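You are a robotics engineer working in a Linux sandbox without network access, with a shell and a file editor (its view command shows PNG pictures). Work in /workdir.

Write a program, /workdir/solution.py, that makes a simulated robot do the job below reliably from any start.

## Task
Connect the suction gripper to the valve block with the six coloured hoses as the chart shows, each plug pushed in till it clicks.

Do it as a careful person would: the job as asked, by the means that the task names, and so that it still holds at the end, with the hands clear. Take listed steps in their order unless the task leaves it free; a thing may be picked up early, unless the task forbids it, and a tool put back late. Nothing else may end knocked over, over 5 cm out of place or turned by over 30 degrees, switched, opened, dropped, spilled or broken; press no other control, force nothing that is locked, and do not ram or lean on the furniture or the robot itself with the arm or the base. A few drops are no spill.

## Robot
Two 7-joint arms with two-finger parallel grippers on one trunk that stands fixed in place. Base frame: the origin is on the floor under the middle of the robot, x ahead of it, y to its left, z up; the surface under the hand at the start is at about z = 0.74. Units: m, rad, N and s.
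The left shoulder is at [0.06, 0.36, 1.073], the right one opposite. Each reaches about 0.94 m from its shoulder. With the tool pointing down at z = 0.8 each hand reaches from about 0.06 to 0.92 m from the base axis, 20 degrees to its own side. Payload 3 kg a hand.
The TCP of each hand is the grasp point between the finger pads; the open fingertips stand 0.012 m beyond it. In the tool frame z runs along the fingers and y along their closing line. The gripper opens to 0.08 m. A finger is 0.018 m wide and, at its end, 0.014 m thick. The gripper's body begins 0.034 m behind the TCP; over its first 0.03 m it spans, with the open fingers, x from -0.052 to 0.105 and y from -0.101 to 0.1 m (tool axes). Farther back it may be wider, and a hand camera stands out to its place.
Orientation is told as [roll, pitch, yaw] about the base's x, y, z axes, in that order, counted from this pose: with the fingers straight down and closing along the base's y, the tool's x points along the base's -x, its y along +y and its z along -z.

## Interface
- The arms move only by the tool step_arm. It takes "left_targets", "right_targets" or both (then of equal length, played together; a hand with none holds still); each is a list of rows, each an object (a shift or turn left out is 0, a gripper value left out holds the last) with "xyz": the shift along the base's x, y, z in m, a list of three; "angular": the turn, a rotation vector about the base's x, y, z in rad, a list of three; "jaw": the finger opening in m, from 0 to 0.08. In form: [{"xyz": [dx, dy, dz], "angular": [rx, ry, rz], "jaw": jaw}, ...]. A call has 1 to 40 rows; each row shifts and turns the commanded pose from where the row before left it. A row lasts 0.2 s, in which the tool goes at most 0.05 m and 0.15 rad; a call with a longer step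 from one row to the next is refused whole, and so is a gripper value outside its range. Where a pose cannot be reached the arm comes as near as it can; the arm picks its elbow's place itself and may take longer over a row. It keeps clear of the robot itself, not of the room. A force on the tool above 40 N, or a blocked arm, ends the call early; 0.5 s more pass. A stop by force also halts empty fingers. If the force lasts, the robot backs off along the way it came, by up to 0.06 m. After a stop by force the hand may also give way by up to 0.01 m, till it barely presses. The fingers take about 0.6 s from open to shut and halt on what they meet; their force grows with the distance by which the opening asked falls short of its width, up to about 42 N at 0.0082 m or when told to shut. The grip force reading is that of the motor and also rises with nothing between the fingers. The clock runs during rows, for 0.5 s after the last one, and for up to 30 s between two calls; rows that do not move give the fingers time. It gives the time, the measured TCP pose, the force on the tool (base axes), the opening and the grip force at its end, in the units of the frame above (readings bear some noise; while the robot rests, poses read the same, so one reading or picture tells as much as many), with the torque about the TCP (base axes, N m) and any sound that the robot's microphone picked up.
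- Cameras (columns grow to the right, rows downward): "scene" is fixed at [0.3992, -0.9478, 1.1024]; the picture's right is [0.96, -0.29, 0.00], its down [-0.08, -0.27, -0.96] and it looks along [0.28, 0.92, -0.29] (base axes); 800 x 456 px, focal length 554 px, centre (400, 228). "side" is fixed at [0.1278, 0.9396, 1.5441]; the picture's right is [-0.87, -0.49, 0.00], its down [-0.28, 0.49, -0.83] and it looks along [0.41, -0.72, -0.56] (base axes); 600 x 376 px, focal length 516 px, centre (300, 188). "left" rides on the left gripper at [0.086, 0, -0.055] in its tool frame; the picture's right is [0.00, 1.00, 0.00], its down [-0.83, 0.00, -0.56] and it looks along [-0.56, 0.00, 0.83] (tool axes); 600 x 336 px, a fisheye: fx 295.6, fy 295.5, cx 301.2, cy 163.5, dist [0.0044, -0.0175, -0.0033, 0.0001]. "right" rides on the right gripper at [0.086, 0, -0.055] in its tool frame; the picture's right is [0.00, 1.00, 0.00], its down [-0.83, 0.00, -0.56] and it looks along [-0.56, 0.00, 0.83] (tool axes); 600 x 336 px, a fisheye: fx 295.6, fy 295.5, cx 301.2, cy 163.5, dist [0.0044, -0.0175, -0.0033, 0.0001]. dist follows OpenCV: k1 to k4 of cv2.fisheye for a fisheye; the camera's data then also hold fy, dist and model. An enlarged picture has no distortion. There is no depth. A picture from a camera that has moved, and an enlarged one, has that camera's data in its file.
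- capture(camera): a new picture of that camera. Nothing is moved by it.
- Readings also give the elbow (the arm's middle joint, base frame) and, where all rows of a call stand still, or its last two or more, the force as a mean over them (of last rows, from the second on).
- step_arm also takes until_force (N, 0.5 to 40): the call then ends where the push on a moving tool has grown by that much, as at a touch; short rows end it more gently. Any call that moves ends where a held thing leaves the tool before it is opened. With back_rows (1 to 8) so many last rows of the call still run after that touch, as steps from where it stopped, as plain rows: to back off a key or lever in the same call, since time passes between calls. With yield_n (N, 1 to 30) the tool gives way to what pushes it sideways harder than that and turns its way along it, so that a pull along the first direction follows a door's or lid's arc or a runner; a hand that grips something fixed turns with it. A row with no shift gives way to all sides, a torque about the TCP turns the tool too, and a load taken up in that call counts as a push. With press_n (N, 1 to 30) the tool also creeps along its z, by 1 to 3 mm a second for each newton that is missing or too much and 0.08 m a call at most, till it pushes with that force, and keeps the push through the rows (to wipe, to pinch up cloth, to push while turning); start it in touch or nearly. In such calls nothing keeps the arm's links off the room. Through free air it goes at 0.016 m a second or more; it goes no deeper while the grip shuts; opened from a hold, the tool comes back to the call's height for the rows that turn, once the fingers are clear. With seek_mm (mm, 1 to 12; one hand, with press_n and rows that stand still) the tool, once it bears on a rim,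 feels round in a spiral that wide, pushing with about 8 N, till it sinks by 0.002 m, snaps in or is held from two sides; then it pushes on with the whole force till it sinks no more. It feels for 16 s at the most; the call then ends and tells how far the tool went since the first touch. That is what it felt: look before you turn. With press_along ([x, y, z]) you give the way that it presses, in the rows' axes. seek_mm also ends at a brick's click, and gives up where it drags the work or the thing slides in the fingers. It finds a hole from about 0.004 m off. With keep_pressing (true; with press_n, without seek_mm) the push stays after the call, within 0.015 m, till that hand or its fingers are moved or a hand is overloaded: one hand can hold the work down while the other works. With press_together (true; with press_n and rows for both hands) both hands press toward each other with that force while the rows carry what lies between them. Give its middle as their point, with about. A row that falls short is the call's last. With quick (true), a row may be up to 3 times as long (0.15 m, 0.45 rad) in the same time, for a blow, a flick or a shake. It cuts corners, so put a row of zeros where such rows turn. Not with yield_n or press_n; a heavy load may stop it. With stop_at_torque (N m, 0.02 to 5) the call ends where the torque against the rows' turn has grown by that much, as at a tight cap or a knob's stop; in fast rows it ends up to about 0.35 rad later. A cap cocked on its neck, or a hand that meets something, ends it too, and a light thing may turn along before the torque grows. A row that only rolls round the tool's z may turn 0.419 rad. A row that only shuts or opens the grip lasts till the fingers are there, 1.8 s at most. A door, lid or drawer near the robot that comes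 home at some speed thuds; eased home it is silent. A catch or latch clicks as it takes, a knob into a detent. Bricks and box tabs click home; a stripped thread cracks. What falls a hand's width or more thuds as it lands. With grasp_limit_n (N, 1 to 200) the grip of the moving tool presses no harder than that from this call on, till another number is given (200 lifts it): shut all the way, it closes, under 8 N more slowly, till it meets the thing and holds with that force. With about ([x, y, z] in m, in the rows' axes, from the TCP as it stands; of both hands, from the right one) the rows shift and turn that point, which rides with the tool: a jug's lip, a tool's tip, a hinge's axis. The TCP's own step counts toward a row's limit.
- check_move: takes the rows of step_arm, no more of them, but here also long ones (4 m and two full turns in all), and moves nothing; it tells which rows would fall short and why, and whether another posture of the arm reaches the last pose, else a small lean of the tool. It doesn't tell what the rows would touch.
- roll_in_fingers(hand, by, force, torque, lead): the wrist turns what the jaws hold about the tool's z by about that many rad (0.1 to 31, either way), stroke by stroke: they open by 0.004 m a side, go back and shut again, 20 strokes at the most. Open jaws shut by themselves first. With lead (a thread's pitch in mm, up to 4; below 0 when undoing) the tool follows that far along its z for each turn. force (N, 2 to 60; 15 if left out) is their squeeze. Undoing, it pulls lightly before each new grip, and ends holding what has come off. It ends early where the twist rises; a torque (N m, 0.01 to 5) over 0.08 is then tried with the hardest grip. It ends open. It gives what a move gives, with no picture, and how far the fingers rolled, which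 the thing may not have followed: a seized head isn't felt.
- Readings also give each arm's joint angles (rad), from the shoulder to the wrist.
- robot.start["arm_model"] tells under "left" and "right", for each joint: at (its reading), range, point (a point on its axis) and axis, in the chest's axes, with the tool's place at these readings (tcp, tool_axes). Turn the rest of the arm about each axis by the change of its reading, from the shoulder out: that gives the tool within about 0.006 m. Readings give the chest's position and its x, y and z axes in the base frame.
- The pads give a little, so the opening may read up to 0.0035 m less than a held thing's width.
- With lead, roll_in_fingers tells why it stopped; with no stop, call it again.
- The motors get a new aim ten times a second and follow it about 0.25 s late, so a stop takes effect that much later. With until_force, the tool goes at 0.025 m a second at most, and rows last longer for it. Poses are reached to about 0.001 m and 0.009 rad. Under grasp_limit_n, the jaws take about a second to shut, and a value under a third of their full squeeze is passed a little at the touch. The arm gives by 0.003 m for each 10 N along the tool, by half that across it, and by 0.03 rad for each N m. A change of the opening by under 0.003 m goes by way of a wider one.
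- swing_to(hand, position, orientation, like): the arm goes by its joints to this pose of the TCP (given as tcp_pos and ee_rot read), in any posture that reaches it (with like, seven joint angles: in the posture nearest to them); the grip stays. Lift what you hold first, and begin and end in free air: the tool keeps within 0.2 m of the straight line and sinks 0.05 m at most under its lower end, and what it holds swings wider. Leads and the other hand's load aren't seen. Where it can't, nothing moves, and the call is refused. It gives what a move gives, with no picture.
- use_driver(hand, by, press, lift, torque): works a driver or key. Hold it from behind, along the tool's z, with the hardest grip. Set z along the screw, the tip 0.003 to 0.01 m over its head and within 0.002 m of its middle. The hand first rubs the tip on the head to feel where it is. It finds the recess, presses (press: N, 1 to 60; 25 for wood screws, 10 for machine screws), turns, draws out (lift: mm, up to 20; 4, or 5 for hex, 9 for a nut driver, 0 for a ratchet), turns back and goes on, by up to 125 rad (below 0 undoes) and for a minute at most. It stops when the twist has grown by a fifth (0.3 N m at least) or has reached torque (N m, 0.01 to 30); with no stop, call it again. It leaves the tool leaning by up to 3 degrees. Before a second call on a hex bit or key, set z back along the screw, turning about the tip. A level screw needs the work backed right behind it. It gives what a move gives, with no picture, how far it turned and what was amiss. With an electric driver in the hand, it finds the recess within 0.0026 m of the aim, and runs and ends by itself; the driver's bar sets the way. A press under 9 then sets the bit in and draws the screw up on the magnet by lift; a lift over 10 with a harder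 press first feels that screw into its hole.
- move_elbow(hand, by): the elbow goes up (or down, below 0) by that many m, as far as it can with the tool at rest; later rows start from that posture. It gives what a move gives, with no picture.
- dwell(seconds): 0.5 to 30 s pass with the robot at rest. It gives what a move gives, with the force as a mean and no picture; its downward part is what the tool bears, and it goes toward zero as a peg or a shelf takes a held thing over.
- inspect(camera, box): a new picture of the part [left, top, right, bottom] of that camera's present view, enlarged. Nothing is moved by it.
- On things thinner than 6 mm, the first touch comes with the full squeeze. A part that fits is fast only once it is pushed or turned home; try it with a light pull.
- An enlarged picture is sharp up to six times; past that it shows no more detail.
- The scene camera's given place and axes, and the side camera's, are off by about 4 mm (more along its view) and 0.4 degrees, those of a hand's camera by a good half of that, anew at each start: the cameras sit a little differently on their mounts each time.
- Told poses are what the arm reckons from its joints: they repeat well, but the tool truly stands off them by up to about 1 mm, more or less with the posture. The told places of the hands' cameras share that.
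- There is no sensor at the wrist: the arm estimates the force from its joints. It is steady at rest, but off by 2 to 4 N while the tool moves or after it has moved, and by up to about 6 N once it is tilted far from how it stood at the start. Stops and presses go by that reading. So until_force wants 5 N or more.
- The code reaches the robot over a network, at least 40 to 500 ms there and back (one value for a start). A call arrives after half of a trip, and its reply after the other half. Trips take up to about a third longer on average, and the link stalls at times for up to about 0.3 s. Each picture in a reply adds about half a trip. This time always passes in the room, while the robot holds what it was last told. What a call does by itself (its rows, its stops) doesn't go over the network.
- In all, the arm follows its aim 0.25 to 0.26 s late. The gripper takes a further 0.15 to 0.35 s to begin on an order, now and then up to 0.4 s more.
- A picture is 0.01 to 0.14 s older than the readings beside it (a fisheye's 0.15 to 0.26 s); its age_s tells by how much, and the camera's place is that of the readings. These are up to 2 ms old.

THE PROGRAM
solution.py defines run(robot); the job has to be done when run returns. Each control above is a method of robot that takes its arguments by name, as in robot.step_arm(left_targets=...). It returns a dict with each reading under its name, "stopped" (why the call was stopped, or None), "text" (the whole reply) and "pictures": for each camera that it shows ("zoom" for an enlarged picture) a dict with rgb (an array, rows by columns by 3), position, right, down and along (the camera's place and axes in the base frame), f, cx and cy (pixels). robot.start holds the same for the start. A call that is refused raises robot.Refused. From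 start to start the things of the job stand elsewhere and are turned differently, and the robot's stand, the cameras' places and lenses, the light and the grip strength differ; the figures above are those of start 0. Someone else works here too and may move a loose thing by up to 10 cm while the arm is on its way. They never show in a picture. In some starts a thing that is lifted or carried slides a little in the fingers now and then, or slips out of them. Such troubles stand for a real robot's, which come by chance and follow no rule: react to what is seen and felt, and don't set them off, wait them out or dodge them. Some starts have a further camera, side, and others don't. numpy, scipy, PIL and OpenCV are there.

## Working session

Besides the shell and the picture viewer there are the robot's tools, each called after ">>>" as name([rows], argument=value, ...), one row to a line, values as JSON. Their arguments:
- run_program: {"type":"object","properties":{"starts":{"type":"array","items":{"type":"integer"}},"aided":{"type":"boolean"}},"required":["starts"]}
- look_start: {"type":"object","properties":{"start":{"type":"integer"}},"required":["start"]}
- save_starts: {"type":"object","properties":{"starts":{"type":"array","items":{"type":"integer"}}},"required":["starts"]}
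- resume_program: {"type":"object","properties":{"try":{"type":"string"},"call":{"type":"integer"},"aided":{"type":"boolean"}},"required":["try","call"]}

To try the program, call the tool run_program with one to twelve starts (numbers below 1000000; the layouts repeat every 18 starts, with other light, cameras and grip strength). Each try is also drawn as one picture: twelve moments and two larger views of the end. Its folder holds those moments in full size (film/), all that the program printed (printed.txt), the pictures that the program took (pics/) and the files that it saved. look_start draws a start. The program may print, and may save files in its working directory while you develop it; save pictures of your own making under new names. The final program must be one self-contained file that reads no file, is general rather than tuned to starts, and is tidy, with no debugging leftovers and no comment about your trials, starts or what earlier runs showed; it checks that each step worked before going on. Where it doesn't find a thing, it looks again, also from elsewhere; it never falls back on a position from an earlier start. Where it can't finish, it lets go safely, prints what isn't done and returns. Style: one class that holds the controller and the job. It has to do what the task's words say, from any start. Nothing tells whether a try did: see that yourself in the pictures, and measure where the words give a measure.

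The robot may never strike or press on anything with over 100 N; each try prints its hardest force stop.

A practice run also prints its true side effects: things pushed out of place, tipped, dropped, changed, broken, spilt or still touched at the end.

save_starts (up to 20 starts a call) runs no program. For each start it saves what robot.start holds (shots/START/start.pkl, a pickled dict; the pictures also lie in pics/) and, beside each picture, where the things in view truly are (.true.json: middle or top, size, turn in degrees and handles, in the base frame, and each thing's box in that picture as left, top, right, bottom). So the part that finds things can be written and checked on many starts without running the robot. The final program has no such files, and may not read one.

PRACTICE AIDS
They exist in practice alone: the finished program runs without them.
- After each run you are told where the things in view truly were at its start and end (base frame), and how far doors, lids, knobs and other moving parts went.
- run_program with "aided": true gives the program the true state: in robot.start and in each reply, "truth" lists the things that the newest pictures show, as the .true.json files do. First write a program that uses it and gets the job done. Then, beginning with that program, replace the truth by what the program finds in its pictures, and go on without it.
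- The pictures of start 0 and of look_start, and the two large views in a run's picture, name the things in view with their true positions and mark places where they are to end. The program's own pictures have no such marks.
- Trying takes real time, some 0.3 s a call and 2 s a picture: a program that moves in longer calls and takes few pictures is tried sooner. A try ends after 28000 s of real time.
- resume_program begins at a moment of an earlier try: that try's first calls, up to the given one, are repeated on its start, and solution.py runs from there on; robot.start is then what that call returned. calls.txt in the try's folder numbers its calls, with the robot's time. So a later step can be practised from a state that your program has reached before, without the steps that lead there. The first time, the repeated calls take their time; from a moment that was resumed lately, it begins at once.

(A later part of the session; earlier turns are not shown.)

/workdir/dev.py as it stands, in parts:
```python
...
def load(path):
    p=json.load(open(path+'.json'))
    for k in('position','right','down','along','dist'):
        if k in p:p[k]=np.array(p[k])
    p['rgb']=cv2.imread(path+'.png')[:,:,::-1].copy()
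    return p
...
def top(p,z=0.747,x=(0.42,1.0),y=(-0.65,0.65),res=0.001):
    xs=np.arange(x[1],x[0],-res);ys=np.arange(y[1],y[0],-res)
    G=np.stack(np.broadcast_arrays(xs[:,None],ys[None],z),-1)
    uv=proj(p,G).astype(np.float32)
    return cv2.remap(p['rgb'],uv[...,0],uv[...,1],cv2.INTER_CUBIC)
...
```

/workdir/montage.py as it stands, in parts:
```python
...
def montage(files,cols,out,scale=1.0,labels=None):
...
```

```bash
cd /workdir && cat src/d_job.py
```

```text
# ---------------------------------------------------------------------------- the job

class Setback(Exception):
    """A step that did not work out; the job goes on from what is then seen."""


class HoseJob:
    def __init__(self, robot):
        self.robot = robot
        self.reply = robot.start
        self.heard = ""
        self.pose = {hand: np.zeros(5) for hand in HANDS}
        self.axes = {}
        for hand in HANDS:
            self.take_reading(hand)
        chest, chest_axes = np.array(self.reply["chest position"]), np.array(self.reply["chest axes"])
        shoulders = {hand: chest + self.reply["arm_model"][hand]["point"][0] @ chest_axes for hand in HANDS}
        self.site = Record(shoulders=shoulders, rows={}, ports={}, solids=[], misses=[], face=0.78, middle=0.0)
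        self.camera_error = {hand: np.zeros(3) for hand in HANDS}
        self.held = {hand: None for hand in HANDS}
        self.seated = set()
        self.failures = dict.fromkeys(COLOURS, 0)
        self.table_view = None

    # ------------------------------------------------------------------------ moving

    def take_reading(self, hand):
        """Counts further moves of a hand from its measured pose."""
        self.axes[hand] = Rotation.from_euler("xyz", self.reply[hand + "_ee_rot"]).as_matrix() @ TOOL_DOWN
        across, along = self.axes[hand][:, 1], self.axes[hand][:, 2]
        yaw = wrap(bearing(across) - np.pi / 2, self.pose[hand][3])
        self.pose[hand] = make_pose(self.reply[hand + "_tcp_pos"], yaw, np.arctan2(along @ ahead(yaw), -along[2]))

    def row_to(self, hand, pose, jaw):
        axes = tool_axes(pose)
        row = {"xyz": (pose - self.pose[hand])[:3].tolist(),
               "angular": Rotation.from_matrix(axes @ self.axes[hand].T).as_rotvec().tolist()}
        self.pose[hand], self.axes[hand] = pose, axes
        return row if jaw is None else {**row, "jaw": float(jaw)}

    def step(self, rows, **options):
        """Sends rows to the hands; tells whether the call was stopped. Raises if a hand lost its hold."""
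        self.reply = self.robot.step_arm(**{hand + "_targets": rows[hand] for hand in rows}, **options)
        self.heard = " ".join(line for line in self.reply["text"].splitlines() if line.startswith("heard"))
        for hand in rows:
            if self.reply["stopped"] or np.linalg.norm(self.pose[hand][:3] - self.reply[hand + "_tcp_pos"]) > 0.012:
                self.take_reading(hand)
        for hand, grip in self.held.items():
            if grip and self.reply[hand + "_width"] < 0.6 * grip.width:
                self.held[hand] = None
                raise Setback(f"the {grip.colour} hose slipped from the {hand} hand")
        return bool(self.reply["stopped"])

    def follow(self, paths, pace=0.035, jaws=None, **options):
        """Leads hands through their waypoints together, pace m a row; tells whether a touch ended it."""
        tracks = {hand: [self.pose[hand]] for hand in paths}
        for leg in zip(*paths.values()):
            spans = np.array([pose - track[-1] for pose, track in zip(leg, tracks.values())])
            count = int(np.ceil(max(np.linalg.norm(spans[:, :3], axis=1).max() / pace,
                                    np.linalg.norm(spans[:, 3:], axis=1).max() / 0.11)))
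            for pose, track in zip(leg, tracks.values()):
                track += [*np.linspace(track[-1], pose, count + 1)[1:], pose]
        for first in range(1, min(map(len, tracks.values())), 40):
            rows = {hand: [self.row_to(hand, pose, (jaws or {}).get(hand)) for pose in track[first:first + 40]]
                    for hand, track in tracks.items()}
            if self.step(rows, **options):
                if "until_force" not in options:
                    raise Setback("a move was stopped: " + self.reply["stopped"])
                return True
        return False

    def go(self, hand, *path, jaw=None, **options):
        return self.follow({hand: path}, jaws={hand: jaw}, **options)

    def go_exactly(self, hand, pose, **options):
        """Goes to a pose in free air and makes up for what the readings then show to be missing."""
        self.go(hand, pose, **options)
        self.take_reading(hand)
        if np.linalg.norm((self.pose[hand] - pose)[:3]) > 0.001 or np.abs(self.pose[hand] - pose)[3:].max() > 0.015:
            self.go(hand, pose)
        self.pose[hand], self.axes[hand] = pose, tool_axes(pose)

    def set_jaw(self, hand, jaw):
        self.step({hand: [{"jaw": float(jaw)}]})

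    def travel(self, targets, **options):
        """Moves hands to these poses over the blocks; an empty hand that is in the way steps aside."""
        for hand in set(HANDS) - set(targets):
            if not self.held[hand] and not hands_apart({**self.pose, **targets}):
                targets = {**targets, hand: self.beside(hand, self.survey_pose(hand), targets[OTHER[hand]])}
        paths = {}
        for hand, target in targets.items():
            start, end = (at_height(pose, max(pose[2], TRAVEL_HEIGHT)) for pose in (self.pose[hand], target))
            midway = (start + end) / 2
            if any(gap_to(hand_points(pose), self.site.solids) < 0.01 for pose in np.linspace(start, end, 8)):
                midway[0] = min(midway[0], self.site.face - 0.2)
            paths[hand] = [start, midway, end, target]
        self.follow(paths, **options)

    def beside(self, hand, pose, other):
        """The pose, moved outward till it is clear of the other hand."""
        while not hands_apart({hand: pose, OTHER[hand]: other}):
            pose = shifted(pose, [0, 0.02 * SIDE[hand], 0])
        return drawn_in(self.site, hand, pose)

    # ------------------------------------------------------------------------ looking

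    def camera_axes(self, hand):
        return CAMERA_AXES @ self.axes[hand].T

    def look(self, hand, box=None):
        """A picture from a hand's camera, or an enlarged part of it, with the outlines of both hands."""
        reply = self.robot.inspect(camera=hand, box=box) if box else self.robot.capture(camera=hand)
        picture = dict(reply["pictures"]["zoom" if box else hand])
        picture["position"] = picture["position"] + self.camera_error[hand] @ self.camera_axes(hand)
        outlines = {name: [carried(self.pose[name], part) for part in hand_parts(round(self.reply[name + "_width"], 3))]
                    for name in HANDS}
        picture["hands"] = outlines[hand][:2] + outlines[OTHER[hand]]
        return picture

    def survey_pose(self, hand, view=0):
        """Poses to look at the table from: the front, the ends of the blocks, and nearer the blocks."""
        back, out, yaw, tilt = [(0.274, 0.25, 0.0, 0.0), (-0.04, 0.36, -1.9, -0.1), (0.15, 0.42, 0.0, -0.2)][view % 3]
        site, side = self.site, SIDE[hand]
        return drawn_in(site, hand, make_pose([site.face - back, site.middle + side * out, SURVEY_HEIGHT], side * yaw, tilt))

    def look_from(self, poses):
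        """A picture from each of these hands, with its fingers open and out of the way."""
        for hand in list(poses):
            if self.held[OTHER[hand]]:
                poses[hand] = self.beside(hand, poses[hand], self.pose[OTHER[hand]])
        self.travel(poses, jaws=dict.fromkeys(poses, 0.08))
        return {hand: self.look(hand) for hand in poses}

    def map_of(self, pictures, x_span, y_span, step, height=TABLE + PLUG_RADIUS):
        return top_view(pictures, x_span, y_span, step, [box_corners(box) for box in self.site.solids], height)

    def survey(self, hands, views=(0,)):
        """A map of the table, from the cameras of these hands."""
        pictures = [picture for view in views
                    for picture in self.look_from({hand: self.survey_pose(hand, view) for hand in hands}).values()]
        face, middle = self.site.face, self.site.middle
        return self.map_of(pictures, (face - 0.38, face + 0.2), (middle - 0.75, middle + 0.75), 0.0015)

    def port_view(self, hand):
        row = self.site.rows[hand]
        return make_pose(np.array([*row[:2], TRAVEL_HEIGHT]) - 0.06 * ahead(row[2]), row[2], 0.2)

    def find_blocks(self):
        """Finds the port rows, and which of the two blocks is the black suction gripper."""
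        site, pictures = self.site, {hand: [self.reply["pictures"][hand]] for hand in HANDS}
        site.solids = [make_box(np.zeros(3), np.eye(3), (0.0, 2.0), (-1.0, 1.0), (0.0, TABLE))]
        for back, out in (0.27, 0.25), (0.2, 0.17), (0.32, 0.35):
            far = self.look_from({hand: make_pose([site.face - back, SIDE[hand] * out, SURVEY_HEIGHT]) for hand in HANDS})
            site.rows = {hand: spot_ports(far[hand], (0.66, 0.95), sorted((0.0, SIDE[hand] * 0.45))) for hand in HANDS}
            if site.rows["left"][1] - site.rows["right"][1] < 0.28:
                continue
            near = self.look_from({hand: self.port_view(hand) for hand in HANDS})
            fits = {}
            for hand in HANDS:
                pictures[hand] += [far[hand], near[hand]]
                error = camera_error(pictures[hand])
                near[hand]["position"] = near[hand]["position"] + error @ camera_axes(near[hand])
                fits[hand] = (*fit_ports(near[hand], site.rows[hand]), error)
            if min(score for _, score, _ in fits.values()) > 0.3:
                break
        else:
            raise Setback("the two rows of ports were not found")
        for hand in HANDS:
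            site.rows[hand], _, self.camera_error[hand] = fits[hand]
        site.solids = [box for row in site.rows.values() for box in block_solids(row)]
        site.face = min(row[0] for row in site.rows.values())
        site.middle = np.mean([row[1] for row in site.rows.values()])
        return min(HANDS, key=lambda hand: block_shade(near[hand], site.rows[hand]))

    def read_chart(self, suction):
        """Reads which two ports each hose joins; suction is the hand on the lettered block's side."""
        site = self.site
        spans = (site.face, site.face + 0.28), (site.middle - 0.36, site.middle + 0.36)
        for back, rise, aside in (0.15, 0.0, 0.0), (0.08, 0.03, 0.05), (0.2, 0.06, -0.06), (0.1, 0.06, -0.1):
            poses = {hand: make_pose([site.face - back, site.middle + SIDE[hand] * 0.17, SURVEY_HEIGHT + rise], 0, 0.4)
                     for hand in HANDS}
            chart = max((find_chart(picture, *spans) for picture in self.look_from(poses).values()), key=lambda fit: fit[2])[0]
            column = chart_points(chart, LETTER_COLUMN, BAR_HEIGHTS)
            y = column[:, 1].mean() + aside
            hand = "left" if y > 0 else "right"
            pose = make_pose([min(site.face - back, column[-1, 0] - 0.25), y, SURVEY_HEIGHT + rise], 0, 0.4)
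            picture = self.look_from({hand: drawn_in(site, hand, pose)})[hand]
            chart, colours, clarity = find_chart(picture, chart[0] + np.array([-0.03, 0.03]), chart[1] + np.array([-0.04, 0.04]))
            middle = project(picture, chart_points(chart, LETTER_COLUMN, BAR_HEIGHTS)).mean(0)
            left, top = np.clip(middle - 80, 0, np.array(picture["rgb"].shape[1::-1]) - 161).astype(int).tolist()
            letters, lead = read_letters(self.look(hand, [left, top, left + 160, top + 160]), chart)
            if clarity > 0.3 and lead > 0.08:
                site.solids.append(chart_solid(chart))
                site.ports = {OTHER[suction]: dict(zip(colours, range(6))), suction: dict(zip(colours, letters))}
                return
        raise Setback("the chart could not be read")

    def loose_ends(self, view, colour):
        """The ends of a hose that are neither held nor plugged in, each by the hand that is to take it."""
        hands = [hand for hand in HANDS if not self.held[hand] and (colour, hand) not in self.seated]
        ends = find_ends(view, colour)
        if len(hands) == 1:
            if not ends and (colour, OTHER[hands[0]]) in self.seated:
                ends = [self.end_from_port(view, colour, OTHER[hands[0]])]
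            return dict(zip(hands, ends))
        if len(ends) == 1:
            ends.append(far_end(colour, ends[0].course))
        return dict(zip(hands, sorted(ends, key=lambda end: -end.place[1])))

    def end_from_port(self, view, colour, hand):
        """The far end of a hose, followed from the port in which it is plugged."""
        row = self.site.rows[hand]
        start = port_places(row)[self.site.ports[hand][colour]] - 0.03 * ahead(row[2])
        return far_end(colour, trace_hose(view, colour, start[:2], row[2] + np.pi, HOSE_LENGTH))

    def look_closely(self, hand, grip):
        """The grip as it is best taken, by a picture from just above it; None if there is none near."""
        height = TABLE + grip.radius
        view = self.map_of([self.look(hand)], *(grip.place[:, None] + [-0.075, 0.075]), 0.0006, height)
        if grip.radius == PLUG_RADIUS:
            plugs = [plug for plug in find_plugs(view, grip.colour) if np.linalg.norm(plug.middle - grip.place) < 0.04]
            end = hose_end(view, grip.colour, plugs[0], 0.05) if plugs else None
        else:
            end = stretch_near(view, grip.colour, grip.place, grip.heading, grip.slack)
        grips = [near for near in (find_grips(self.site, hand, view, end) if end else [])
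                 if abs(near.pose[3] - grip.pose[3]) < 0.8 and near.cost < grip.cost + 2.0
                 and hands_apart({**self.pose, hand: near.pose})]
        return grips[0] if grips else None

    # ------------------------------------------------------------------------ handling

    def take(self, grips):
        """Takes these grips, without lifting; a hand that fails stays empty."""
        self.travel({hand: shifted(grip.pose, UP * HOVER) for hand, grip in grips.items()},
                    jaws={hand: grip.jaw for hand, grip in grips.items()})
        for hand, planned in grips.items():
            grip = self.look_closely(hand, planned)
            if not grip or not self.close_on(hand, grip):
                self.site.misses.append((planned.colour, planned.place))

    def close_on(self, hand, grip):
        """Comes down round a plug or hose and shuts the fingers; tells whether they hold just that."""
        self.go(hand, shifted(grip.pose, UP * 0.04), jaw=grip.jaw)
        self.go_exactly(hand, shifted(grip.pose, UP * 0.02), pace=0.02)
        self.go(hand, grip.pose, pace=0.002, until_force=8)
        if self.reply[hand + "_tcp_pos"][2] < grip.pose[2] + 0.003:
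            self.set_jaw(hand, 0.0)
            grip.width = self.reply[hand + "_width"]
            if -0.004 < grip.width - 2 * grip.radius < 0.0003:
                grip.pose[2] = self.reply[hand + "_tcp_pos"][2]
                self.held[hand] = grip
                return True
            self.set_jaw(hand, grip.jaw)
        self.go(hand, shifted(self.pose[hand], UP * HOVER))
        return False

    def let_go(self, hand):
        grip, self.held[hand] = self.held[hand], None
        self.set_jaw(hand, 2 * grip.radius + 0.01)
        self.go(hand, at_height(self.pose[hand], TRAVEL_HEIGHT))

    def lifting_paths(self, hands):
        """Waypoints that lift a hose straight up over the blocks, and then toward the robot."""
        raised = {hand: at_height(self.pose[hand], max(self.pose[hand][2], TRAVEL_HEIGHT)) for hand in hands}
        back = [min(0.0, self.site.face - 0.15 - min(pose[0] for pose in raised.values())), 0, 0]
        return {hand: [pose, shifted(pose, back)] for hand, pose in raised.items()}

    def lay_out(self, hand, afresh=False):
        """Lays the hand's end of the hose at a free place; afresh, after lifting all of the hose."""
        site, grip = self.site, self.held[hand]
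        anchored = (grip.colour, OTHER[hand]) in self.seated
        laying = plan_laying(site, hand, self.table_view, self.held, anchored)
        if not laying:
            return self.lay_down(hand)
        paths = self.lifting_paths(laying)
        if afresh and not anchored and len(laying) == 1:
            height = TABLE + HOSE_LENGTH + 0.02 - grip.slack
            over = make_pose([site.face - 0.18, site.middle, height], laying[hand][0][3], grip.pose[4])
            paths[hand][1:] = [drawn_in(site, hand, at_height(shifted(paths[hand][0], [0, SIDE[hand] * 0.1, 0]), height)),
                               drawn_in(site, hand, over), drawn_in(site, hand, at_height(over, height - 0.1))]
        if len(laying) == 1:
            self.make_way(OTHER[hand])
        self.follow({name: paths[name] + laying[name] for name in laying}, pace=0.025)
        self.go(hand, at_height(self.pose[hand], grip.pose[2] + 0.003), pace=0.003, until_force=8)
        self.let_go(hand)

    def lay_down(self, hand):
        """Lays the hose down below the hand, or as near as there is room."""
        place = self.held[hand].pose.copy()
        place[[0, 1, 3]] = max(self.pose[hand][0], self.site.face - 0.2), *self.pose[hand][[1, 3]]
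        place = drawn_in(self.site, hand, shifted(place, UP * 0.003))
        self.travel({hand: shifted(place, UP * 0.03)}, pace=0.025)
        self.go(hand, place, pace=0.003, until_force=8)
        self.let_go(hand)

    def make_way(self, hand):
        self.travel({hand: drawn_in(self.site, hand, shifted(self.survey_pose(hand), [0, SIDE[hand] * 0.2, 0]))})

    def put_down(self):
        """Empties the hands over the table."""
        for hand in HANDS * 3:
            try:
                if self.held[hand] and self.held[OTHER[hand]]:
                    self.lay_down(hand)
                elif self.held[hand]:
                    self.lay_out(hand)
            except Setback:
                continue
        for hand in HANDS:
            if self.held[hand]:
                self.let_go(hand)

    def carry_to_ports(self, colour):
        """Brings the held plugs in front of their ports, high enough to clear the other plugs."""
        site, hands = self.site, [hand for hand in HANDS if self.held[hand]]
        before = {hand: at_height(shifted(seat_pose(site, hand, colour, self.held[hand].pose),
                                          -STANDOFF * ahead(site.rows[hand][2])), TRAVEL_HEIGHT - 0.04) for hand in hands}
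        paths = self.lifting_paths(hands)
        if len(hands) == 2:
            before["right"] = self.beside("right", before["right"], before["left"])
            for hand in hands:
                drawn = make_pose([site.face - 0.24, site.middle + SIDE[hand] * 0.28, TRAVEL_HEIGHT + 0.03],
                                  SIDE[hand] * np.pi / 2, self.pose[hand][4])
                paths[hand][1:] = [drawn]
        else:
            self.make_way(OTHER[hands[0]])
        for hand in hands:
            paths[hand] += [shifted(before[hand], [-0.03, 0, 0.04]), before[hand]]
        self.follow(paths, pace=0.025)

    def push_in(self, hand, colour):
        """Pushes the held plug into its port till it clicks, feeling for the hole if need be; lets go."""
        seat = seat_pose(self.site, hand, colour, self.held[hand].pose)
        along = ahead(seat[3])
        before = shifted(seat, -STANDOFF * along)
        self.go(hand, at_height(before, self.pose[hand][2]), shifted(before, UP * 0.02), pace=0.025)
        for seek in (0, 6, 11):
            self.go_exactly(hand, before, pace=0.012)
            if seek:
                self.go(hand, shifted(seat, 0.004 * along), pace=0.002, until_force=6)
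                clicked = "snap" in self.heard
                if not clicked:
                    self.step({hand: [{}] * 3}, press_n=20, seek_mm=seek, press_along=along.tolist())
                    self.take_reading(hand)
            else:
                clicked = False
                self.go(hand, shifted(seat, 0.012 * along), pace=0.002, until_force=17)
            if clicked or "snap" in self.heard:
                self.seated.add((colour, hand))
                return self.let_go(hand)
            self.go(hand, shifted(self.pose[hand], -((self.pose[hand] - before)[:3] @ along) * along), pace=0.01)
        raise Setback(f"the {colour} plug in the {hand} hand did not click")

    def connect(self, colour, ends):
        """Gets each loose plug of a hose into a hand, and pushes them in."""
        site, view = self.site, self.table_view
        behind = any((end.course[:, 0] > site.face + 0.07).mean() > 0.5 for end in ends.values())
        idle = 0
        for _ in range(8):
            busy = {hand: self.pose[hand] for hand in HANDS if self.held[hand]}
            grips, _ = choose_grips(site, view, ends, busy)
            if behind:
                grips = dict(sorted(grips.items(), key=lambda pair: pair[1].cost)[:1])
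            if grips:
                self.take(grips)
            holding = [hand for hand in HANDS if self.held[hand]]
            unready = [hand for hand in holding if not self.held[hand].ready or behind]
            empty = [hand for hand in HANDS if hand not in holding and (colour, hand) not in self.seated]
            if unready:
                hand = min(unready, key=lambda hand: self.held[hand].slack)
                self.lay_out(hand, afresh=behind)
                empty, behind = [name for name in HANDS if name in empty or name == hand], False
            elif not empty:
                self.carry_to_ports(colour)
                for hand in holding:
                    self.push_in(hand, colour)
                    if self.held[OTHER[hand]]:
                        self.make_way(hand)
                return
            elif not grips:
                idle += 1
                if idle > 1 or not holding:
                    break
            view = self.survey(empty, views=(0, 2) if idle else (0,))
            ends = self.loose_ends(view, colour)
        for hand in HANDS:
            if self.held[hand] and not self.held[OTHER[hand]]:
                self.lay_out(hand, afresh=True)
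        raise Setback(f"the plugs of the {colour} hose could not be got at")

    # ------------------------------------------------------------------------ the whole

    def unfinished(self):
        return [colour for colour in COLOURS if any((colour, hand) not in self.seated for hand in HANDS)]

    def next_hose(self):
        """The hose to do next, and its loose ends: one that lies on top and near the blocks."""
        for views in (0,), (0, 1), (0, 2):
            self.table_view = view = self.survey(HANDS, views)
            found = {colour: self.loose_ends(view, colour) for colour in self.unfinished()}
            costs = {}
            for colour, ends in found.items():
                grips, cost = choose_grips(self.site, view, ends, {})
                if grips:
                    first = max(ends.values(), key=lambda end: end.trust)
                    costs[colour] = (0.3 * cost + 2.0 * len(lying_on(view, first) & set(found))
                                     + 1.5 * self.failures[colour] + 30 * (self.site.face - np.median(first.course[:, 0])))
            if costs and (all(found.values()) or len(views) > 1):
                colour = min(costs, key=costs.get)
                return colour, found[colour]
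        raise Setback("no loose hose was found that can be taken")

    def check_ports(self):
        """Looks at all ports, and takes those off the list that don't show their plug pushed home."""
        pictures = self.look_from({hand: self.port_view(hand) for hand in HANDS})
        for hand, picture in pictures.items():
            shown = port_colours(picture, self.site.rows[hand], 0.018)
            self.seated -= {(colour, hand) for colour, port in self.site.ports[hand].items() if shown[colour][port] < 0.3}

    def run(self):
        try:
            self.read_chart(self.find_blocks())
        except Setback as setback:
            return print(f"No hose is connected: {setback}.")
        setbacks = 0
        while self.unfinished() and setbacks < 14:
            colour = None
            try:
                colour, ends = self.next_hose()
                self.connect(colour, ends)
                if not self.unfinished():
                    self.check_ports()
            except Setback as setback:
                print(f"Trying again: {setback}.")
                setbacks += 1 if colour else 5
                if colour:
                    self.failures[colour] += 1
                self.put_down()
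        self.travel({hand: self.survey_pose(hand) for hand in HANDS})
        left = self.unfinished()
        print("Not connected: " + ", ".join(left) + "." if left else "All six hoses are connected.")


def run(robot):
    HoseJob(robot).run()
```

```bash
cd /workdir && cat src/z_dev.py hl offline.py tplan.py pushes.py dev.py montage.py; ls runs; ls runs/008_start0 | head -30; ls v | head -30; nproc
```

```text
# ===== development logging (not part of the final program)
import time as _t, pickle as _pk, traceback as _tb
np.set_printoptions(precision=4, suppress=True, linewidth=200)
_LOG = open("log.txt", "w"); _T0 = _t.time(); _N = [0]; _J = [None]
_BGR = dict(red=(0,0,255),orange=(0,140,255),yellow=(0,255,255),green=(0,255,0),blue=(255,80,0),black=(255,0,255))
def _log(*a):
    print("%6.1f" % _J[0].reply["clock"], *a, file=_LOG, flush=True)
def _g(g):
    return None if g is None else "%s %s %s d=%.3f jaw=%.3f c=%.2f" % (g.colour, "READY" if g.ready else "plug" if g.radius > .005 else "hose", g.pose.round(3), g.slack, g.jaw, g.cost)
def _draw(view, ends=(), grips=(), name="map"):
    im = (np.clip(view.image*200, 0, 255)).astype(np.uint8)[:, :, ::-1].copy(); im[~view.table] //= 2; im[~view.seen] = (90, 60, 60)
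    px = lambda p: np.int32(((p-view.origin)/view.step)[..., ::-1]*16)
    for e in ends:
        for q in px(e.course[::2]): cv2.circle(im, tuple(map(int, q)), 10, (255, 255, 255), -1, cv2.LINE_AA, 4)
        if e.plug: cv2.polylines(im, [px(local_points(e.plug.middle, e.plug.heading, np.array([[-.024,.011],[.01,.011],[.03,0],[.01,-.011],[-.024,-.011]])))], True, _BGR[e.colour], 1, cv2.LINE_AA, 4)
    for g in grips:
        for s in (1, -1):
            cv2.polylines(im, [px(local_points(g.pose[:2], g.pose[3], np.array([[-.009,g.jaw/2],[.009,g.jaw/2],[.009,g.jaw/2+.014],[-.009,g.jaw/2+.014]])*[1,s]))], True, (255,255,0), 1, cv2.LINE_AA, 4)
    _N[0] += 1; f = "m%03d_%s.jpg" % (_N[0], name); cv2.imwrite(f, im[::-1, ::-1], [1, 92]); return f
def _wrap(owner, name, before=None, after=None):
    f = owner[name] if isinstance(owner, dict) else getattr(owner, name)
    def w(*a, **k):
        if before: before(*a, **k)
        try: r = f(*a, **k)
        except Setback as e:
            _log("  !!", name, e); raise
        if after: after(r, *a, **k)
        return r
    owner.__setitem__(name, w) if isinstance(owner, dict) else setattr(owner, name, w)
_C = [0]
class _Robot:
    def __init__(s, r): s.r = r; s.start = r.start; s.Refused = r.Refused
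    def __getattr__(s, n):
        def f(**k):
            _C[0] += 1; r = getattr(s.r, n)(**k)
            if n == "step_arm":
                for h in HANDS:
                    if h + "_targets" in k:
                        print("%6.1f     #%d %s n=%d" % (r["clock"], _C[0], h[0], len(k[h+"_targets"])), {a: b for a, b in k.items() if "targets" not in a and a != "press_along"} or "", r[h+"_tcp_pos"], r[h+"_ee_rot"], "err", (1e3*(r[h+"_tcp_pos"]-_J[0].pose[h][:3])).round(1), "F", r[h+"_force"], "w", r[h+"_width"], file=_LOG)
                x = [l[:110] for l in r["text"].split("\n") if not l.startswith(("left", "right", "chest", "clock", "stops so far"))]
                if x: print("           ", x, file=_LOG)
            return r
        return f
_V = [None, None]
def _fg(r, site, hand, view, end): _V[:] = view, end
_wrap(globals(), "find_grips", after=_fg)
def _mv(r, *a, **k): _V[:] = r, None
_wrap(HoseJob, "map_of", after=_mv)
_wrap(HoseJob, "find_blocks", after=lambda r, s: _log("blocks", s.site.rows, r, s.camera_error))
_wrap(globals(), "fit_ports", after=lambda r, *a: _log("fit_ports", r))
_wrap(globals(), "read_letters", after=lambda r, *a: _log("letters", r, a[1]))
_wrap(HoseJob, "read_chart", after=lambda r, s, _: _log("chart", s.site.ports))
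_F = {}
def _le(r, s, view, colour):
    _F[colour] = r; _log("  ends", colour, {h[0]: (e.place.round(3), round(float(e.trust), 2)) for h, e in r.items()})
    if any(s.held.values()) or view is not s.table_view: _log("   ", _draw(view, r.values()))
_wrap(HoseJob, "loose_ends", after=_le)
_wrap(HoseJob, "next_hose", before=lambda s: _F.clear(), after=lambda r, s: _log("NEXT", r[0], "call", _C[0], _draw(s.table_view, [e for x in _F.values() for e in x.values()], choose_grips(s.site, s.table_view, r[1], {})[0].values(), "next")))
_wrap(HoseJob, "take", before=lambda s, g: _log("take", {h[0]: _g(x) for h, x in g.items()}))
_wrap(HoseJob, "look_closely", after=lambda r, s, h, g: _log("close", h[0], _g(r), _V[1] and _V[1].plug and round(_V[1].plug.clarity, 2), _draw(_V[0], [_V[1]] if _V[1] else [], [r] if r else [], "close")))
_wrap(HoseJob, "close_on", after=lambda r, s, h, g: _log("gripped" if r else "MISSED", h[0], getattr(g, "width", None)))
_wrap(globals(), "plan_laying", after=lambda r, *a: _log("laying", r and {h[0]: p[-1].round(3) for h, p in r.items()}))
for _n in ("lay_out", "lay_down", "put_down", "carry_to_ports", "check_ports"):
    _wrap(HoseJob, _n, before=lambda s, *a, _n=_n, **k: _log(_n, *a, k or ""))
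_wrap(HoseJob, "push_in", before=lambda s, h, c: _log("push_in", h[0], c, "seat", seat_pose(s.site, h, c, s.held[h].pose)))
_wrap(globals(), "port_colours", after=lambda r, *a: _log("port_colours", {c: v.round(2) for c, v in r.items()}))
def run(robot):
    job = HoseJob(_Robot(robot)); _J[0] = job
    try: job.run()
    finally:
        _log("END wall %.0f" % (_t.time() - _T0)); print("clock", job.reply["clock"], "wall %.0f" % (_t.time() - _T0))
#!/bin/bash
# high-level log: hl run start [t0 t1]
awk -v a=${3:-0} -v b=${4:-99999} '{ if ($1+0>0) t=$1+0; if (t>=a && t<=b) print }' /workdir/runs/$1_start$2/log.txt | grep -v "^ *[0-9.]* *#\|changed by as much\|  ends\|^ *[0-9.]* *m[0-9]*_map\|fit_ports\|letters\|chart\|blocks" | sed 's/np.float[0-9]*//g; s/array//g; s/  */ /g; s/\[ /[/g' | cut -c1-${W:-190}
import sys,glob,re,pickle
exec(open('/workdir/src/a_geom.py').read()+open('/workdir/src/b_vision.py').read()+open('/workdir/src/c_plan.py').read())
import dev
np.set_printoptions(precision=3,suppress=True)
def site_of(run):
    L=open(run+'/log.txt').read()
    arr=lambda t:np.array(t.replace(',',' ').split(),float)
    a=[arr(x) for x in re.findall(r'array\(\[(.*?)\]',re.search(r' blocks .*',L)[0])]
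    chart=arr(re.findall(r'letters .* \[(.*?)\]\n',L)[-1])
    rows=dict(left=a[0],right=a[1]); c='blue red yellow green black orange'.split()
    return Record(shoulders={h:np.array([.06,.36*SIDE[h],1.073]) for h in HANDS},rows=rows,misses=[],face=min(r[0] for r in rows.values()),middle=np.mean([r[1] for r in rows.values()]),
      solids=[b for r in rows.values() for b in block_solids(r)]+[chart_solid(chart)],ports={'left':dict(zip(c,range(6))),'right':dict(zip(c,[2,0,4,1,5,3]))},err=dict(left=a[2],right=a[3]),seated=set())
def surveys(run,site):
    F=sorted(glob.glob(run+'/pics/*_left.json')+glob.glob(run+'/pics/*_right.json')); import json
    ok=[f for f in F if abs(json.load(open(f))['position'][0]-site.face+.36)<.004 and abs(json.load(open(f))['position'][2]-1.09)<.004 and '000_' not in f]
    for f,g in zip(ok,ok[1:]):
        if 'left' in f and 'right' in g and F.index(g)==F.index(f)+1:
            P=[]
            for h,x in zip(HANDS,(f,g)):
                p=dev.load(x[:-5]); tcp=p['position']+[.086,0,-.055]; p['position']=p['position']+site.err[h]@camera_axes(p)
                p['hands']=[carried(make_pose(tcp),q) for q in hand_parts(0.08)[:2]]; P.append(p)
            yield f,top_view(P,(site.face-.38,site.face+.2),(site.middle-.75,site.middle+.75),.0015,[box_corners(b) for b in site.solids])
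import sys,time,pickle
exec(open('src/a_geom.py').read()+open('src/b_vision.py').read()+open('src/c_plan.py').read())
import dev
np.set_printoptions(precision=3,suppress=True)
for s in map(int,sys.argv[1:]):
    P={h:dev.pics(f'runs/005_start{s}',h) for h in HANDS}
    rows={h:fit_ports(P[h][2],spot_ports(P[h][1],(0.66,0.95),sorted((0,SIDE[h]*0.45))))[0] for h in HANDS}
    chart=find_chart(P['right'][3],(0.8,1.05),(-0.4,0.3))[0]
    site=Record(shoulders={h:np.array([.06,.36*SIDE[h],1.073]) for h in HANDS},rows=rows,misses=[],face=min(r[0] for r in rows.values()),middle=np.mean([r[1] for r in rows.values()]),
      solids=[b for r in rows.values() for b in block_solids(r)]+[chart_solid(chart)],ports={'left':dict(zip('blue red yellow green black orange'.split(),range(6))),'right':dict(zip('blue red yellow green black orange'.split(),[2,0,4,1,5,3]))})
    for h,y in zip(HANDS,(.25,-.27)): P[h][1]['hands']=[carried(make_pose([.54,y,1.03],0,-.1),q) for q in hand_parts(0.08)[:2]]
    view=top_view([P[h][1] for h in HANDS],(site.face-.38,site.face+.2),(site.middle-.75,site.middle+.75),.0015,[box_corners(b) for b in site.solids])
    for c in COLOURS:
        t=time.time(); ends=find_ends(view,c); tr=[round(e.trust,2) for e in ends]
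        if len(ends)==1: ends.append(far_end(c,ends[0].course))
        ends=dict(zip(HANDS,sorted(ends,key=lambda e:-e.place[1])))
        g,cost=choose_grips(site,view,ends,{}); t1=time.time()
        msg=''
        un=[h for h in g if not g[h].ready]
        if un:
            h=min(un,key=lambda h:g[h].slack); p=plan_laying(site,h,view,{k:g.get(k) for k in HANDS},False); msg=p and {k[0]:v[-1][[0,1,3]] for k,v in p.items()}
        print(s,c[:3],tr,lying_on(view,ends['left']) if ends else '',{h[0]:('R' if x.ready else 'd%.2f'%x.slack,round(float(x.cost),1)) for h,x in g.items()},msg,'%.1f %.1f'%(t1-t,time.time()-t1))
    from tvis import draw
    im=draw(view); im2=im.copy(); im2[(view.things>.55)[::-1,::-1]]=(255,0,255); ims=globals().get('ims',[])+[im,im2]
from montage import montage
montage(ims,2,'v/a.png',1.0)
import re,sys,glob,numpy as np
for f in sorted(sum((glob.glob(f'runs/{a}*/log.txt') for a in sys.argv[1:]),[])):
    L=open(f).read().split('\n'); out=[]
    for i,l in enumerate(L):
        m=re.search(r'push_in (.) (\w+) seat \[(.*)\]',l)
        if not m: continue
        seat=np.array(m[3].split(),float); s=m[1]+m[2][:3]
        for j in range(i+1,min(i+45,len(L))):
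            x=L[j]
            if '!!' in x: s+=' FAIL'; break
            if "until_force': 17" in x or 'press_n' in x:
                p=np.array(re.search(r'\} \[(.*?)\]',x)[1].split(','),float); s+=(' S' if 'press_n' in x else ' ')+'%.0f,%.1f,%.1f'%tuple(1e3*(p-seat[:3]))
            if 'snap' in x: break
        out.append(s)
    print(f.split('/')[1],' | '.join(out))
import json,cv2,numpy as np
def load(path):
    p=json.load(open(path+'.json'))
    for k in('position','right','down','along','dist'):
        if k in p:p[k]=np.array(p[k])
    p['rgb']=cv2.imread(path+'.png')[:,:,::-1].copy()
    return p
def axes(p):
    M=np.array([p['right'],p['down'],p['along']]); u,_,v=np.linalg.svd(M); return u@v
def ray(p,uv):
    uv=np.asarray(uv,float)
    x=(uv[...,0]-p['cx'])/p['f']; y=(uv[...,1]-p['cy'])/p.get('fy',p['f'])
    if p.get('model')=='fisheye':
        r=np.hypot(x,y)+1e-12; t=r.copy(); k=p['dist']
        for _ in range(8): t=r/(1+k[0]*t**2+k[1]*t**4+k[2]*t**6+k[3]*t**8)
        d=np.stack([x/r*np.sin(t),y/r*np.sin(t),np.cos(t)],-1)
    else:
        d=np.stack([x,y,np.ones_like(x)],-1); d/=np.linalg.norm(d,axis=-1,keepdims=True)
    return d@axes(p)
def tri(*obs):
    A=np.zeros((3,3));b=np.zeros(3)
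    for p,uv in obs:
        d=ray(p,uv);M=np.eye(3)-np.outer(d,d);A+=M;b+=M@p['position']
    X=np.linalg.solve(A,b)
    return X.round(4),[round(1e3*np.linalg.norm(np.cross(X-p['position'],ray(p,uv))),2) for p,uv in obs]
def hit(p,uv,ax,val):
    d=ray(p,uv);return (p['position']+d*(val-p['position'][ax])/d[ax]).round(4)
def proj(p,X):
    c=(np.asarray(X,float)-p['position'])@axes(p).T
    if p.get('model')=='fisheye':
        r=np.hypot(c[...,0],c[...,1])+1e-12; t=np.arctan2(r,c[...,2]); k=p['dist']
        s=t*(1+k[0]*t**2+k[1]*t**4+k[2]*t**6+k[3]*t**8)/r
    else: s=1/c[...,2]
    return np.stack([p['cx']+p['f']*c[...,0]*s,p['cy']+p.get('fy',p['f'])*c[...,1]*s],-1)
def top(p,z=0.747,x=(0.42,1.0),y=(-0.65,0.65),res=0.001):
    xs=np.arange(x[1],x[0],-res);ys=np.arange(y[1],y[0],-res)
    G=np.stack(np.broadcast_arrays(xs[:,None],ys[None],z),-1)
    uv=proj(p,G).astype(np.float32)
    return cv2.remap(p['rgb'],uv[...,0],uv[...,1],cv2.INTER_CUBIC)
import glob
def truth(s):
    seen={}
    for f in glob.glob(f'/workdir/shots/{s}/pics/*.true.json'):
        for t in json.load(open(f))['things']: seen[(t['name'],tuple(t['centre']))]=t
    return list(seen.values())
def pics(run,cam): return [load(f[:-4]) for f in sorted(glob.glob(f'{run}/pics/*_{cam}.png'))]
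import sys,cv2,numpy as np
def montage(files,cols,out,scale=1.0,labels=None):
    ims=[cv2.imread(f) if isinstance(f,str) else f for f in files]
    ims=[cv2.resize(i,None,fx=scale,fy=scale,interpolation=cv2.INTER_AREA if scale<1 else cv2.INTER_CUBIC) for i in ims]
    h=max(i.shape[0] for i in ims);w=max(i.shape[1] for i in ims)
    rows=(len(ims)+cols-1)//cols
    M=np.zeros((rows*h,cols*w,3),np.uint8)
    for k,i in enumerate(ims):
        i=i.copy()
        if labels: cv2.putText(i,str(labels[k]),(4,16),0,0.55,(0,255,255),1,cv2.LINE_AA)
        M[k//cols*h:k//cols*h+i.shape[0],k%cols*w:k%cols*w+i.shape[1]]=i
    cv2.imwrite(out,M)
002_start0
003_start0
004_start0
005_start0
005_start1
005_start2
005_start3
005_start4
005_start5
005_start6
005_start7
005_start8
007_start0
007_start3
007_start5
007_start6
008_start0
008_start3
008_start5
008_start6
calls.txt
film
film.png
log.txt
m001_next.jpg
m002_close.jpg
m003_map.jpg
m004_close.jpg
m005_close.jpg
m006_map.jpg
m007_close.jpg
m008_map.jpg
m009_close.jpg
m010_map.jpg
m011_close.jpg
m012_next.jpg
m013_close.jpg
m014_map.jpg
m015_close.jpg
m016_close.jpg
m017_map.jpg
m018_close.jpg
m019_next.jpg
m020_close.jpg
m021_map.jpg
m022_close.jpg
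m023_next.jpg
m024_close.jpg
m025_close.jpg
m026_map.jpg
a.png
b.png
ims.pkl
left.png
right.png
right2.png
scene0.png
scene12.png
scene6.png
2
```

```bash
cd /workdir && python -c "
from montage import montage
montage([f'runs/008_start{s}/m001_next.jpg' for s in (0,3,5,6)],2,'v/a.png',0.95)
"; ls runs/008_start0/film
```

```text
00_0s.png
01_30s.png
02_67s.png
03_98s.png
04_127s.png
05_165s.png
06_234s.png
07_297s.png
08_372s.png
09_466s.png
10_618s.png
11_738s.png
```

View /workdir/v/a.png

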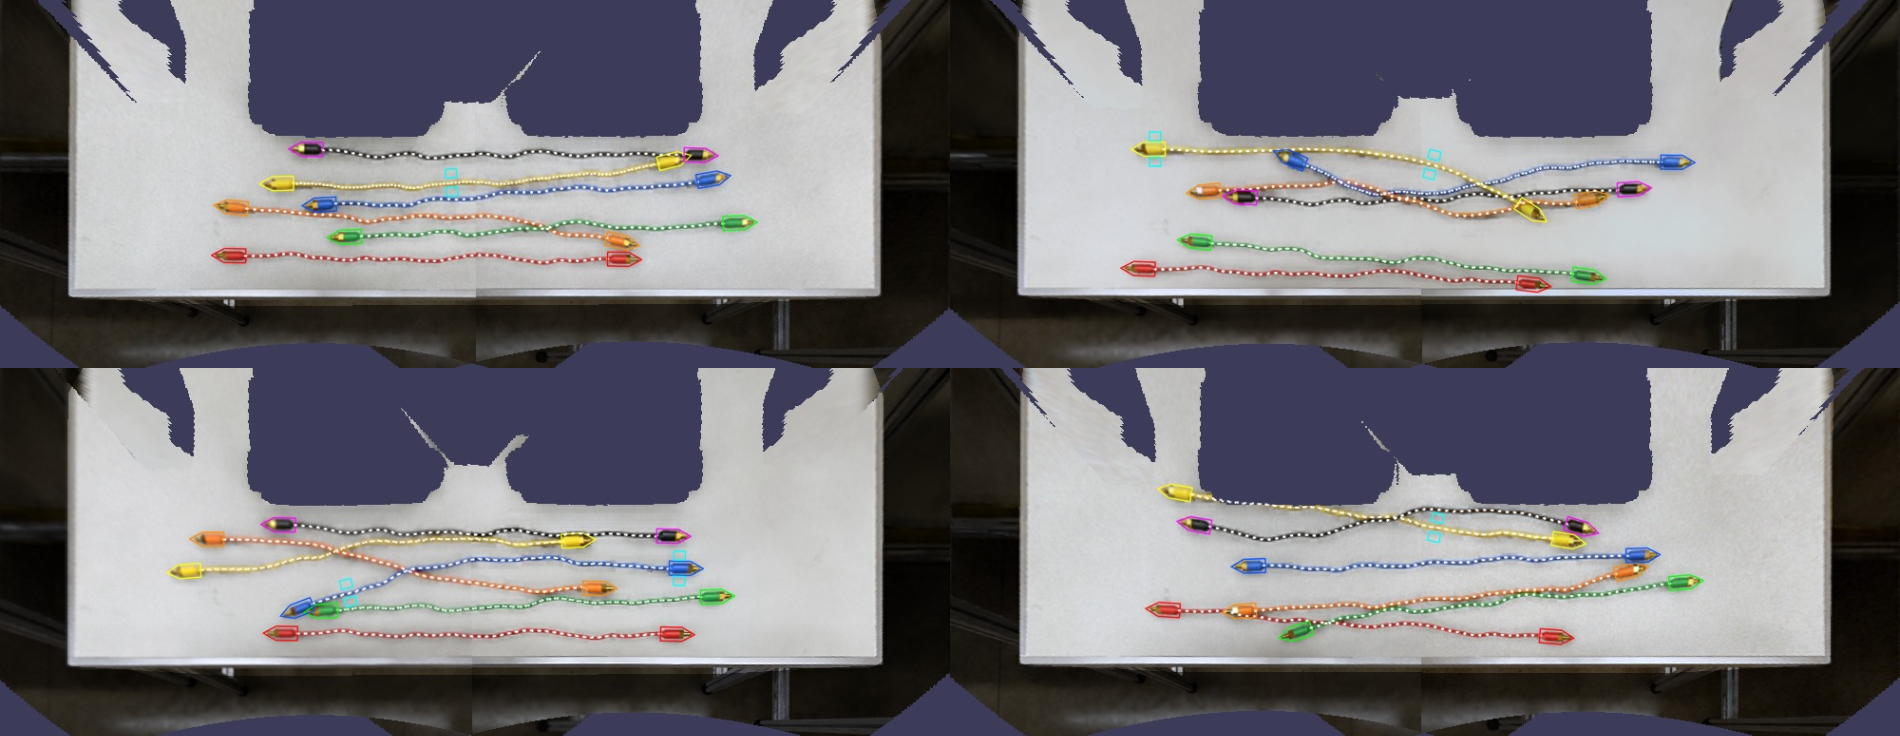

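```bash
cd /workdir && tail -14 runs/008_start6/log.txt | cut -c1-330; tail -5 runs/008_start6/calls.txt | cut -c1-300; tail -4 runs/008_start6/printed.txt | cut -c1-400
```

```text
 948.6 take {'l': 'green hose [ 0.593 -0.041  0.752 -1.521  0.   ] d=0.198 jaw=0.015 c=1.79'}
 955.8     #355 l n=21  [0.5919, -0.04, 0.8105] [-0.003, -0.002, -1.52] err [-1.1  1.1 -1.5] F [0.8, -0.8, 0.4] w 0.0147
 955.8 close l green hose [ 0.596 -0.046  0.752 -1.45   0.   ] d=0.204 jaw=0.015 c=1.81 None m049_close.jpg
 957.7     #357 l n=2  [0.5957, -0.0451, 0.7904] [-0.005, 0.002, -1.45] err [-0.3  1.2 -1.6] F [0.3, 1.8, -0.8] w 0.0147
 959.2     #358 l n=3  [0.5953, -0.045, 0.7708] [-0.005, 0.002, -1.45] err [-0.7  1.3 -1.2] F [0.5, 0.8, -0.7] w 0.0147
 960.6     #359 l n=2  [0.596, -0.0465, 0.7721] [0.002, -0.003, -1.451] err [-0.  -0.2  0.1] F [1.7, 1.5, -0.2] w 0.0147
 963.9     #360 l n=12 {'until_force': 8} [0.5962, -0.0466, 0.7528] [0.002, -0.003, -1.451] err [ 0.2 -0.3  0.8] F [1.2, 0.6, -1.1] w 0.0147
 965.4     #361 l n=1  [0.5962, -0.0468, 0.7525] [0.002, -0.003, -1.451] err [ 0.2 -0.5  0.5] F [1.2, 0.5, -0.7] w 0.0038
 965.4 gripped l 0.0038
 965.4 lay_out left {'afresh': False}
 965.4 laying {'l': array([ 0.654,  0.247,  0.772, -1.571,  0.   ]), 'r': array([ 0.634, -0.107,  0.82 , -1.571,  0.26 ])}
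 969.8     #362 l n=40  [0.6248, 0.1383, 0.9364] [-0.002, 0.002, -1.508] err [ -29.6 -114.4  123.8] F [0.2, -0.7, -2.0] w 0.0038
 969.8     #362 r n=40  [0.6357, -0.2678, 0.9326] [0.0, -0.25, -1.497] err [   1.3 -167.3  104.2] F [-1.0, 2.1, 0.6] w 0.0125
 969.8 END wall 2258
358 959.2 s step_arm
359 960.6 s step_arm
360 963.9 s step_arm
361 965.4 s step_arm
362 969.8 s step_arm
           ~~~~~~~~~~~~^^
Refused: row 1 steps farther than a row can; nothing moved
```

```bash
cd /workdir && cat runs/008_start*/log.txt | grep "^            \[" | sed 's/[0-9.-]\+/N/g' | sort | uniq -c | sort -rn | cut -c1-330 | head -20
```

```text
     11             ['stopped in row N (right hand): the force on the tool changed by as much as was asked; the commanded pose now ']
     11             ['stopped in row N (left hand): the force on the tool changed by as much as was asked; the commanded pose now l']
     10             ['heard: snap', 'stopped in row N (right hand): the force on the tool changed by as much as was asked; the commanded pose now ']
      7             ['heard: snap', 'stopped in row N (left hand): the force on the tool changed by as much as was asked; the commanded pose now l']
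      6             ['heard: snap']
      5             ['stopped in row N (left hand): the force on the tool changed by as much as was asked; the commanded pose now li']
      4             ['heard: thud']
      3             ['the right tool went since the first touch: [N, N, N]', 'heard: snap', 'stopped in row N (right hand): it sank and bears again, or is held from two sides; the commanded pose is now t']
      3             ['the left tool went since the first touch: [N, N, N]', 'stopped in row N (left hand): it sank and bears again, or is held from two sides; the commanded pose is now th']
      3             ['stopped in row N (right hand): the force on the tool changed by as much as was asked; the commanded pose now l']
      3             ['heard: thud, thud, thud']
      2             ['the left tool went since the first touch: [N, N, N]', 'heard: snap', 'stopped in row N (left hand): it sank and bears again, or is held from two sides; the commanded pose is now th']
      2             ['heard: thud, thud']
      1             ['the right tool went since the first touch: [N, N, N]', 'stopped in row N (right hand): it sank and bears again, or is held from two sides; the commanded pose is now t']
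      1             ['the left forearm leant on something, up to N N']
      1             ['the left forearm leant on something, up to N N', 'stopped in row N (right hand): the force on the tool passed its limit at N N (the readings are from after th']
```

```bash
cd /workdir
python - <<'E'
import dev,cv2,numpy as np,os
from montage import montage
ims=[];L=[]
for s in (9,2,4,1,7,16,17,14):
    a=dev.top(dev.load(f'shots/{s}/pics/000_left'),x=(0.45,1.02),y=(-0.05,0.6),res=0.0017); b=dev.top(dev.load(f'shots/{s}/pics/000_right'),x=(0.45,1.02),y=(-0.7,-0.05),res=0.0017)
    ims.append(np.hstack([a,b])[:,:,::-1]);L.append(s)
montage(ims,2,'v/a.png',1.0,L)
E
```

```text
(no output)
```

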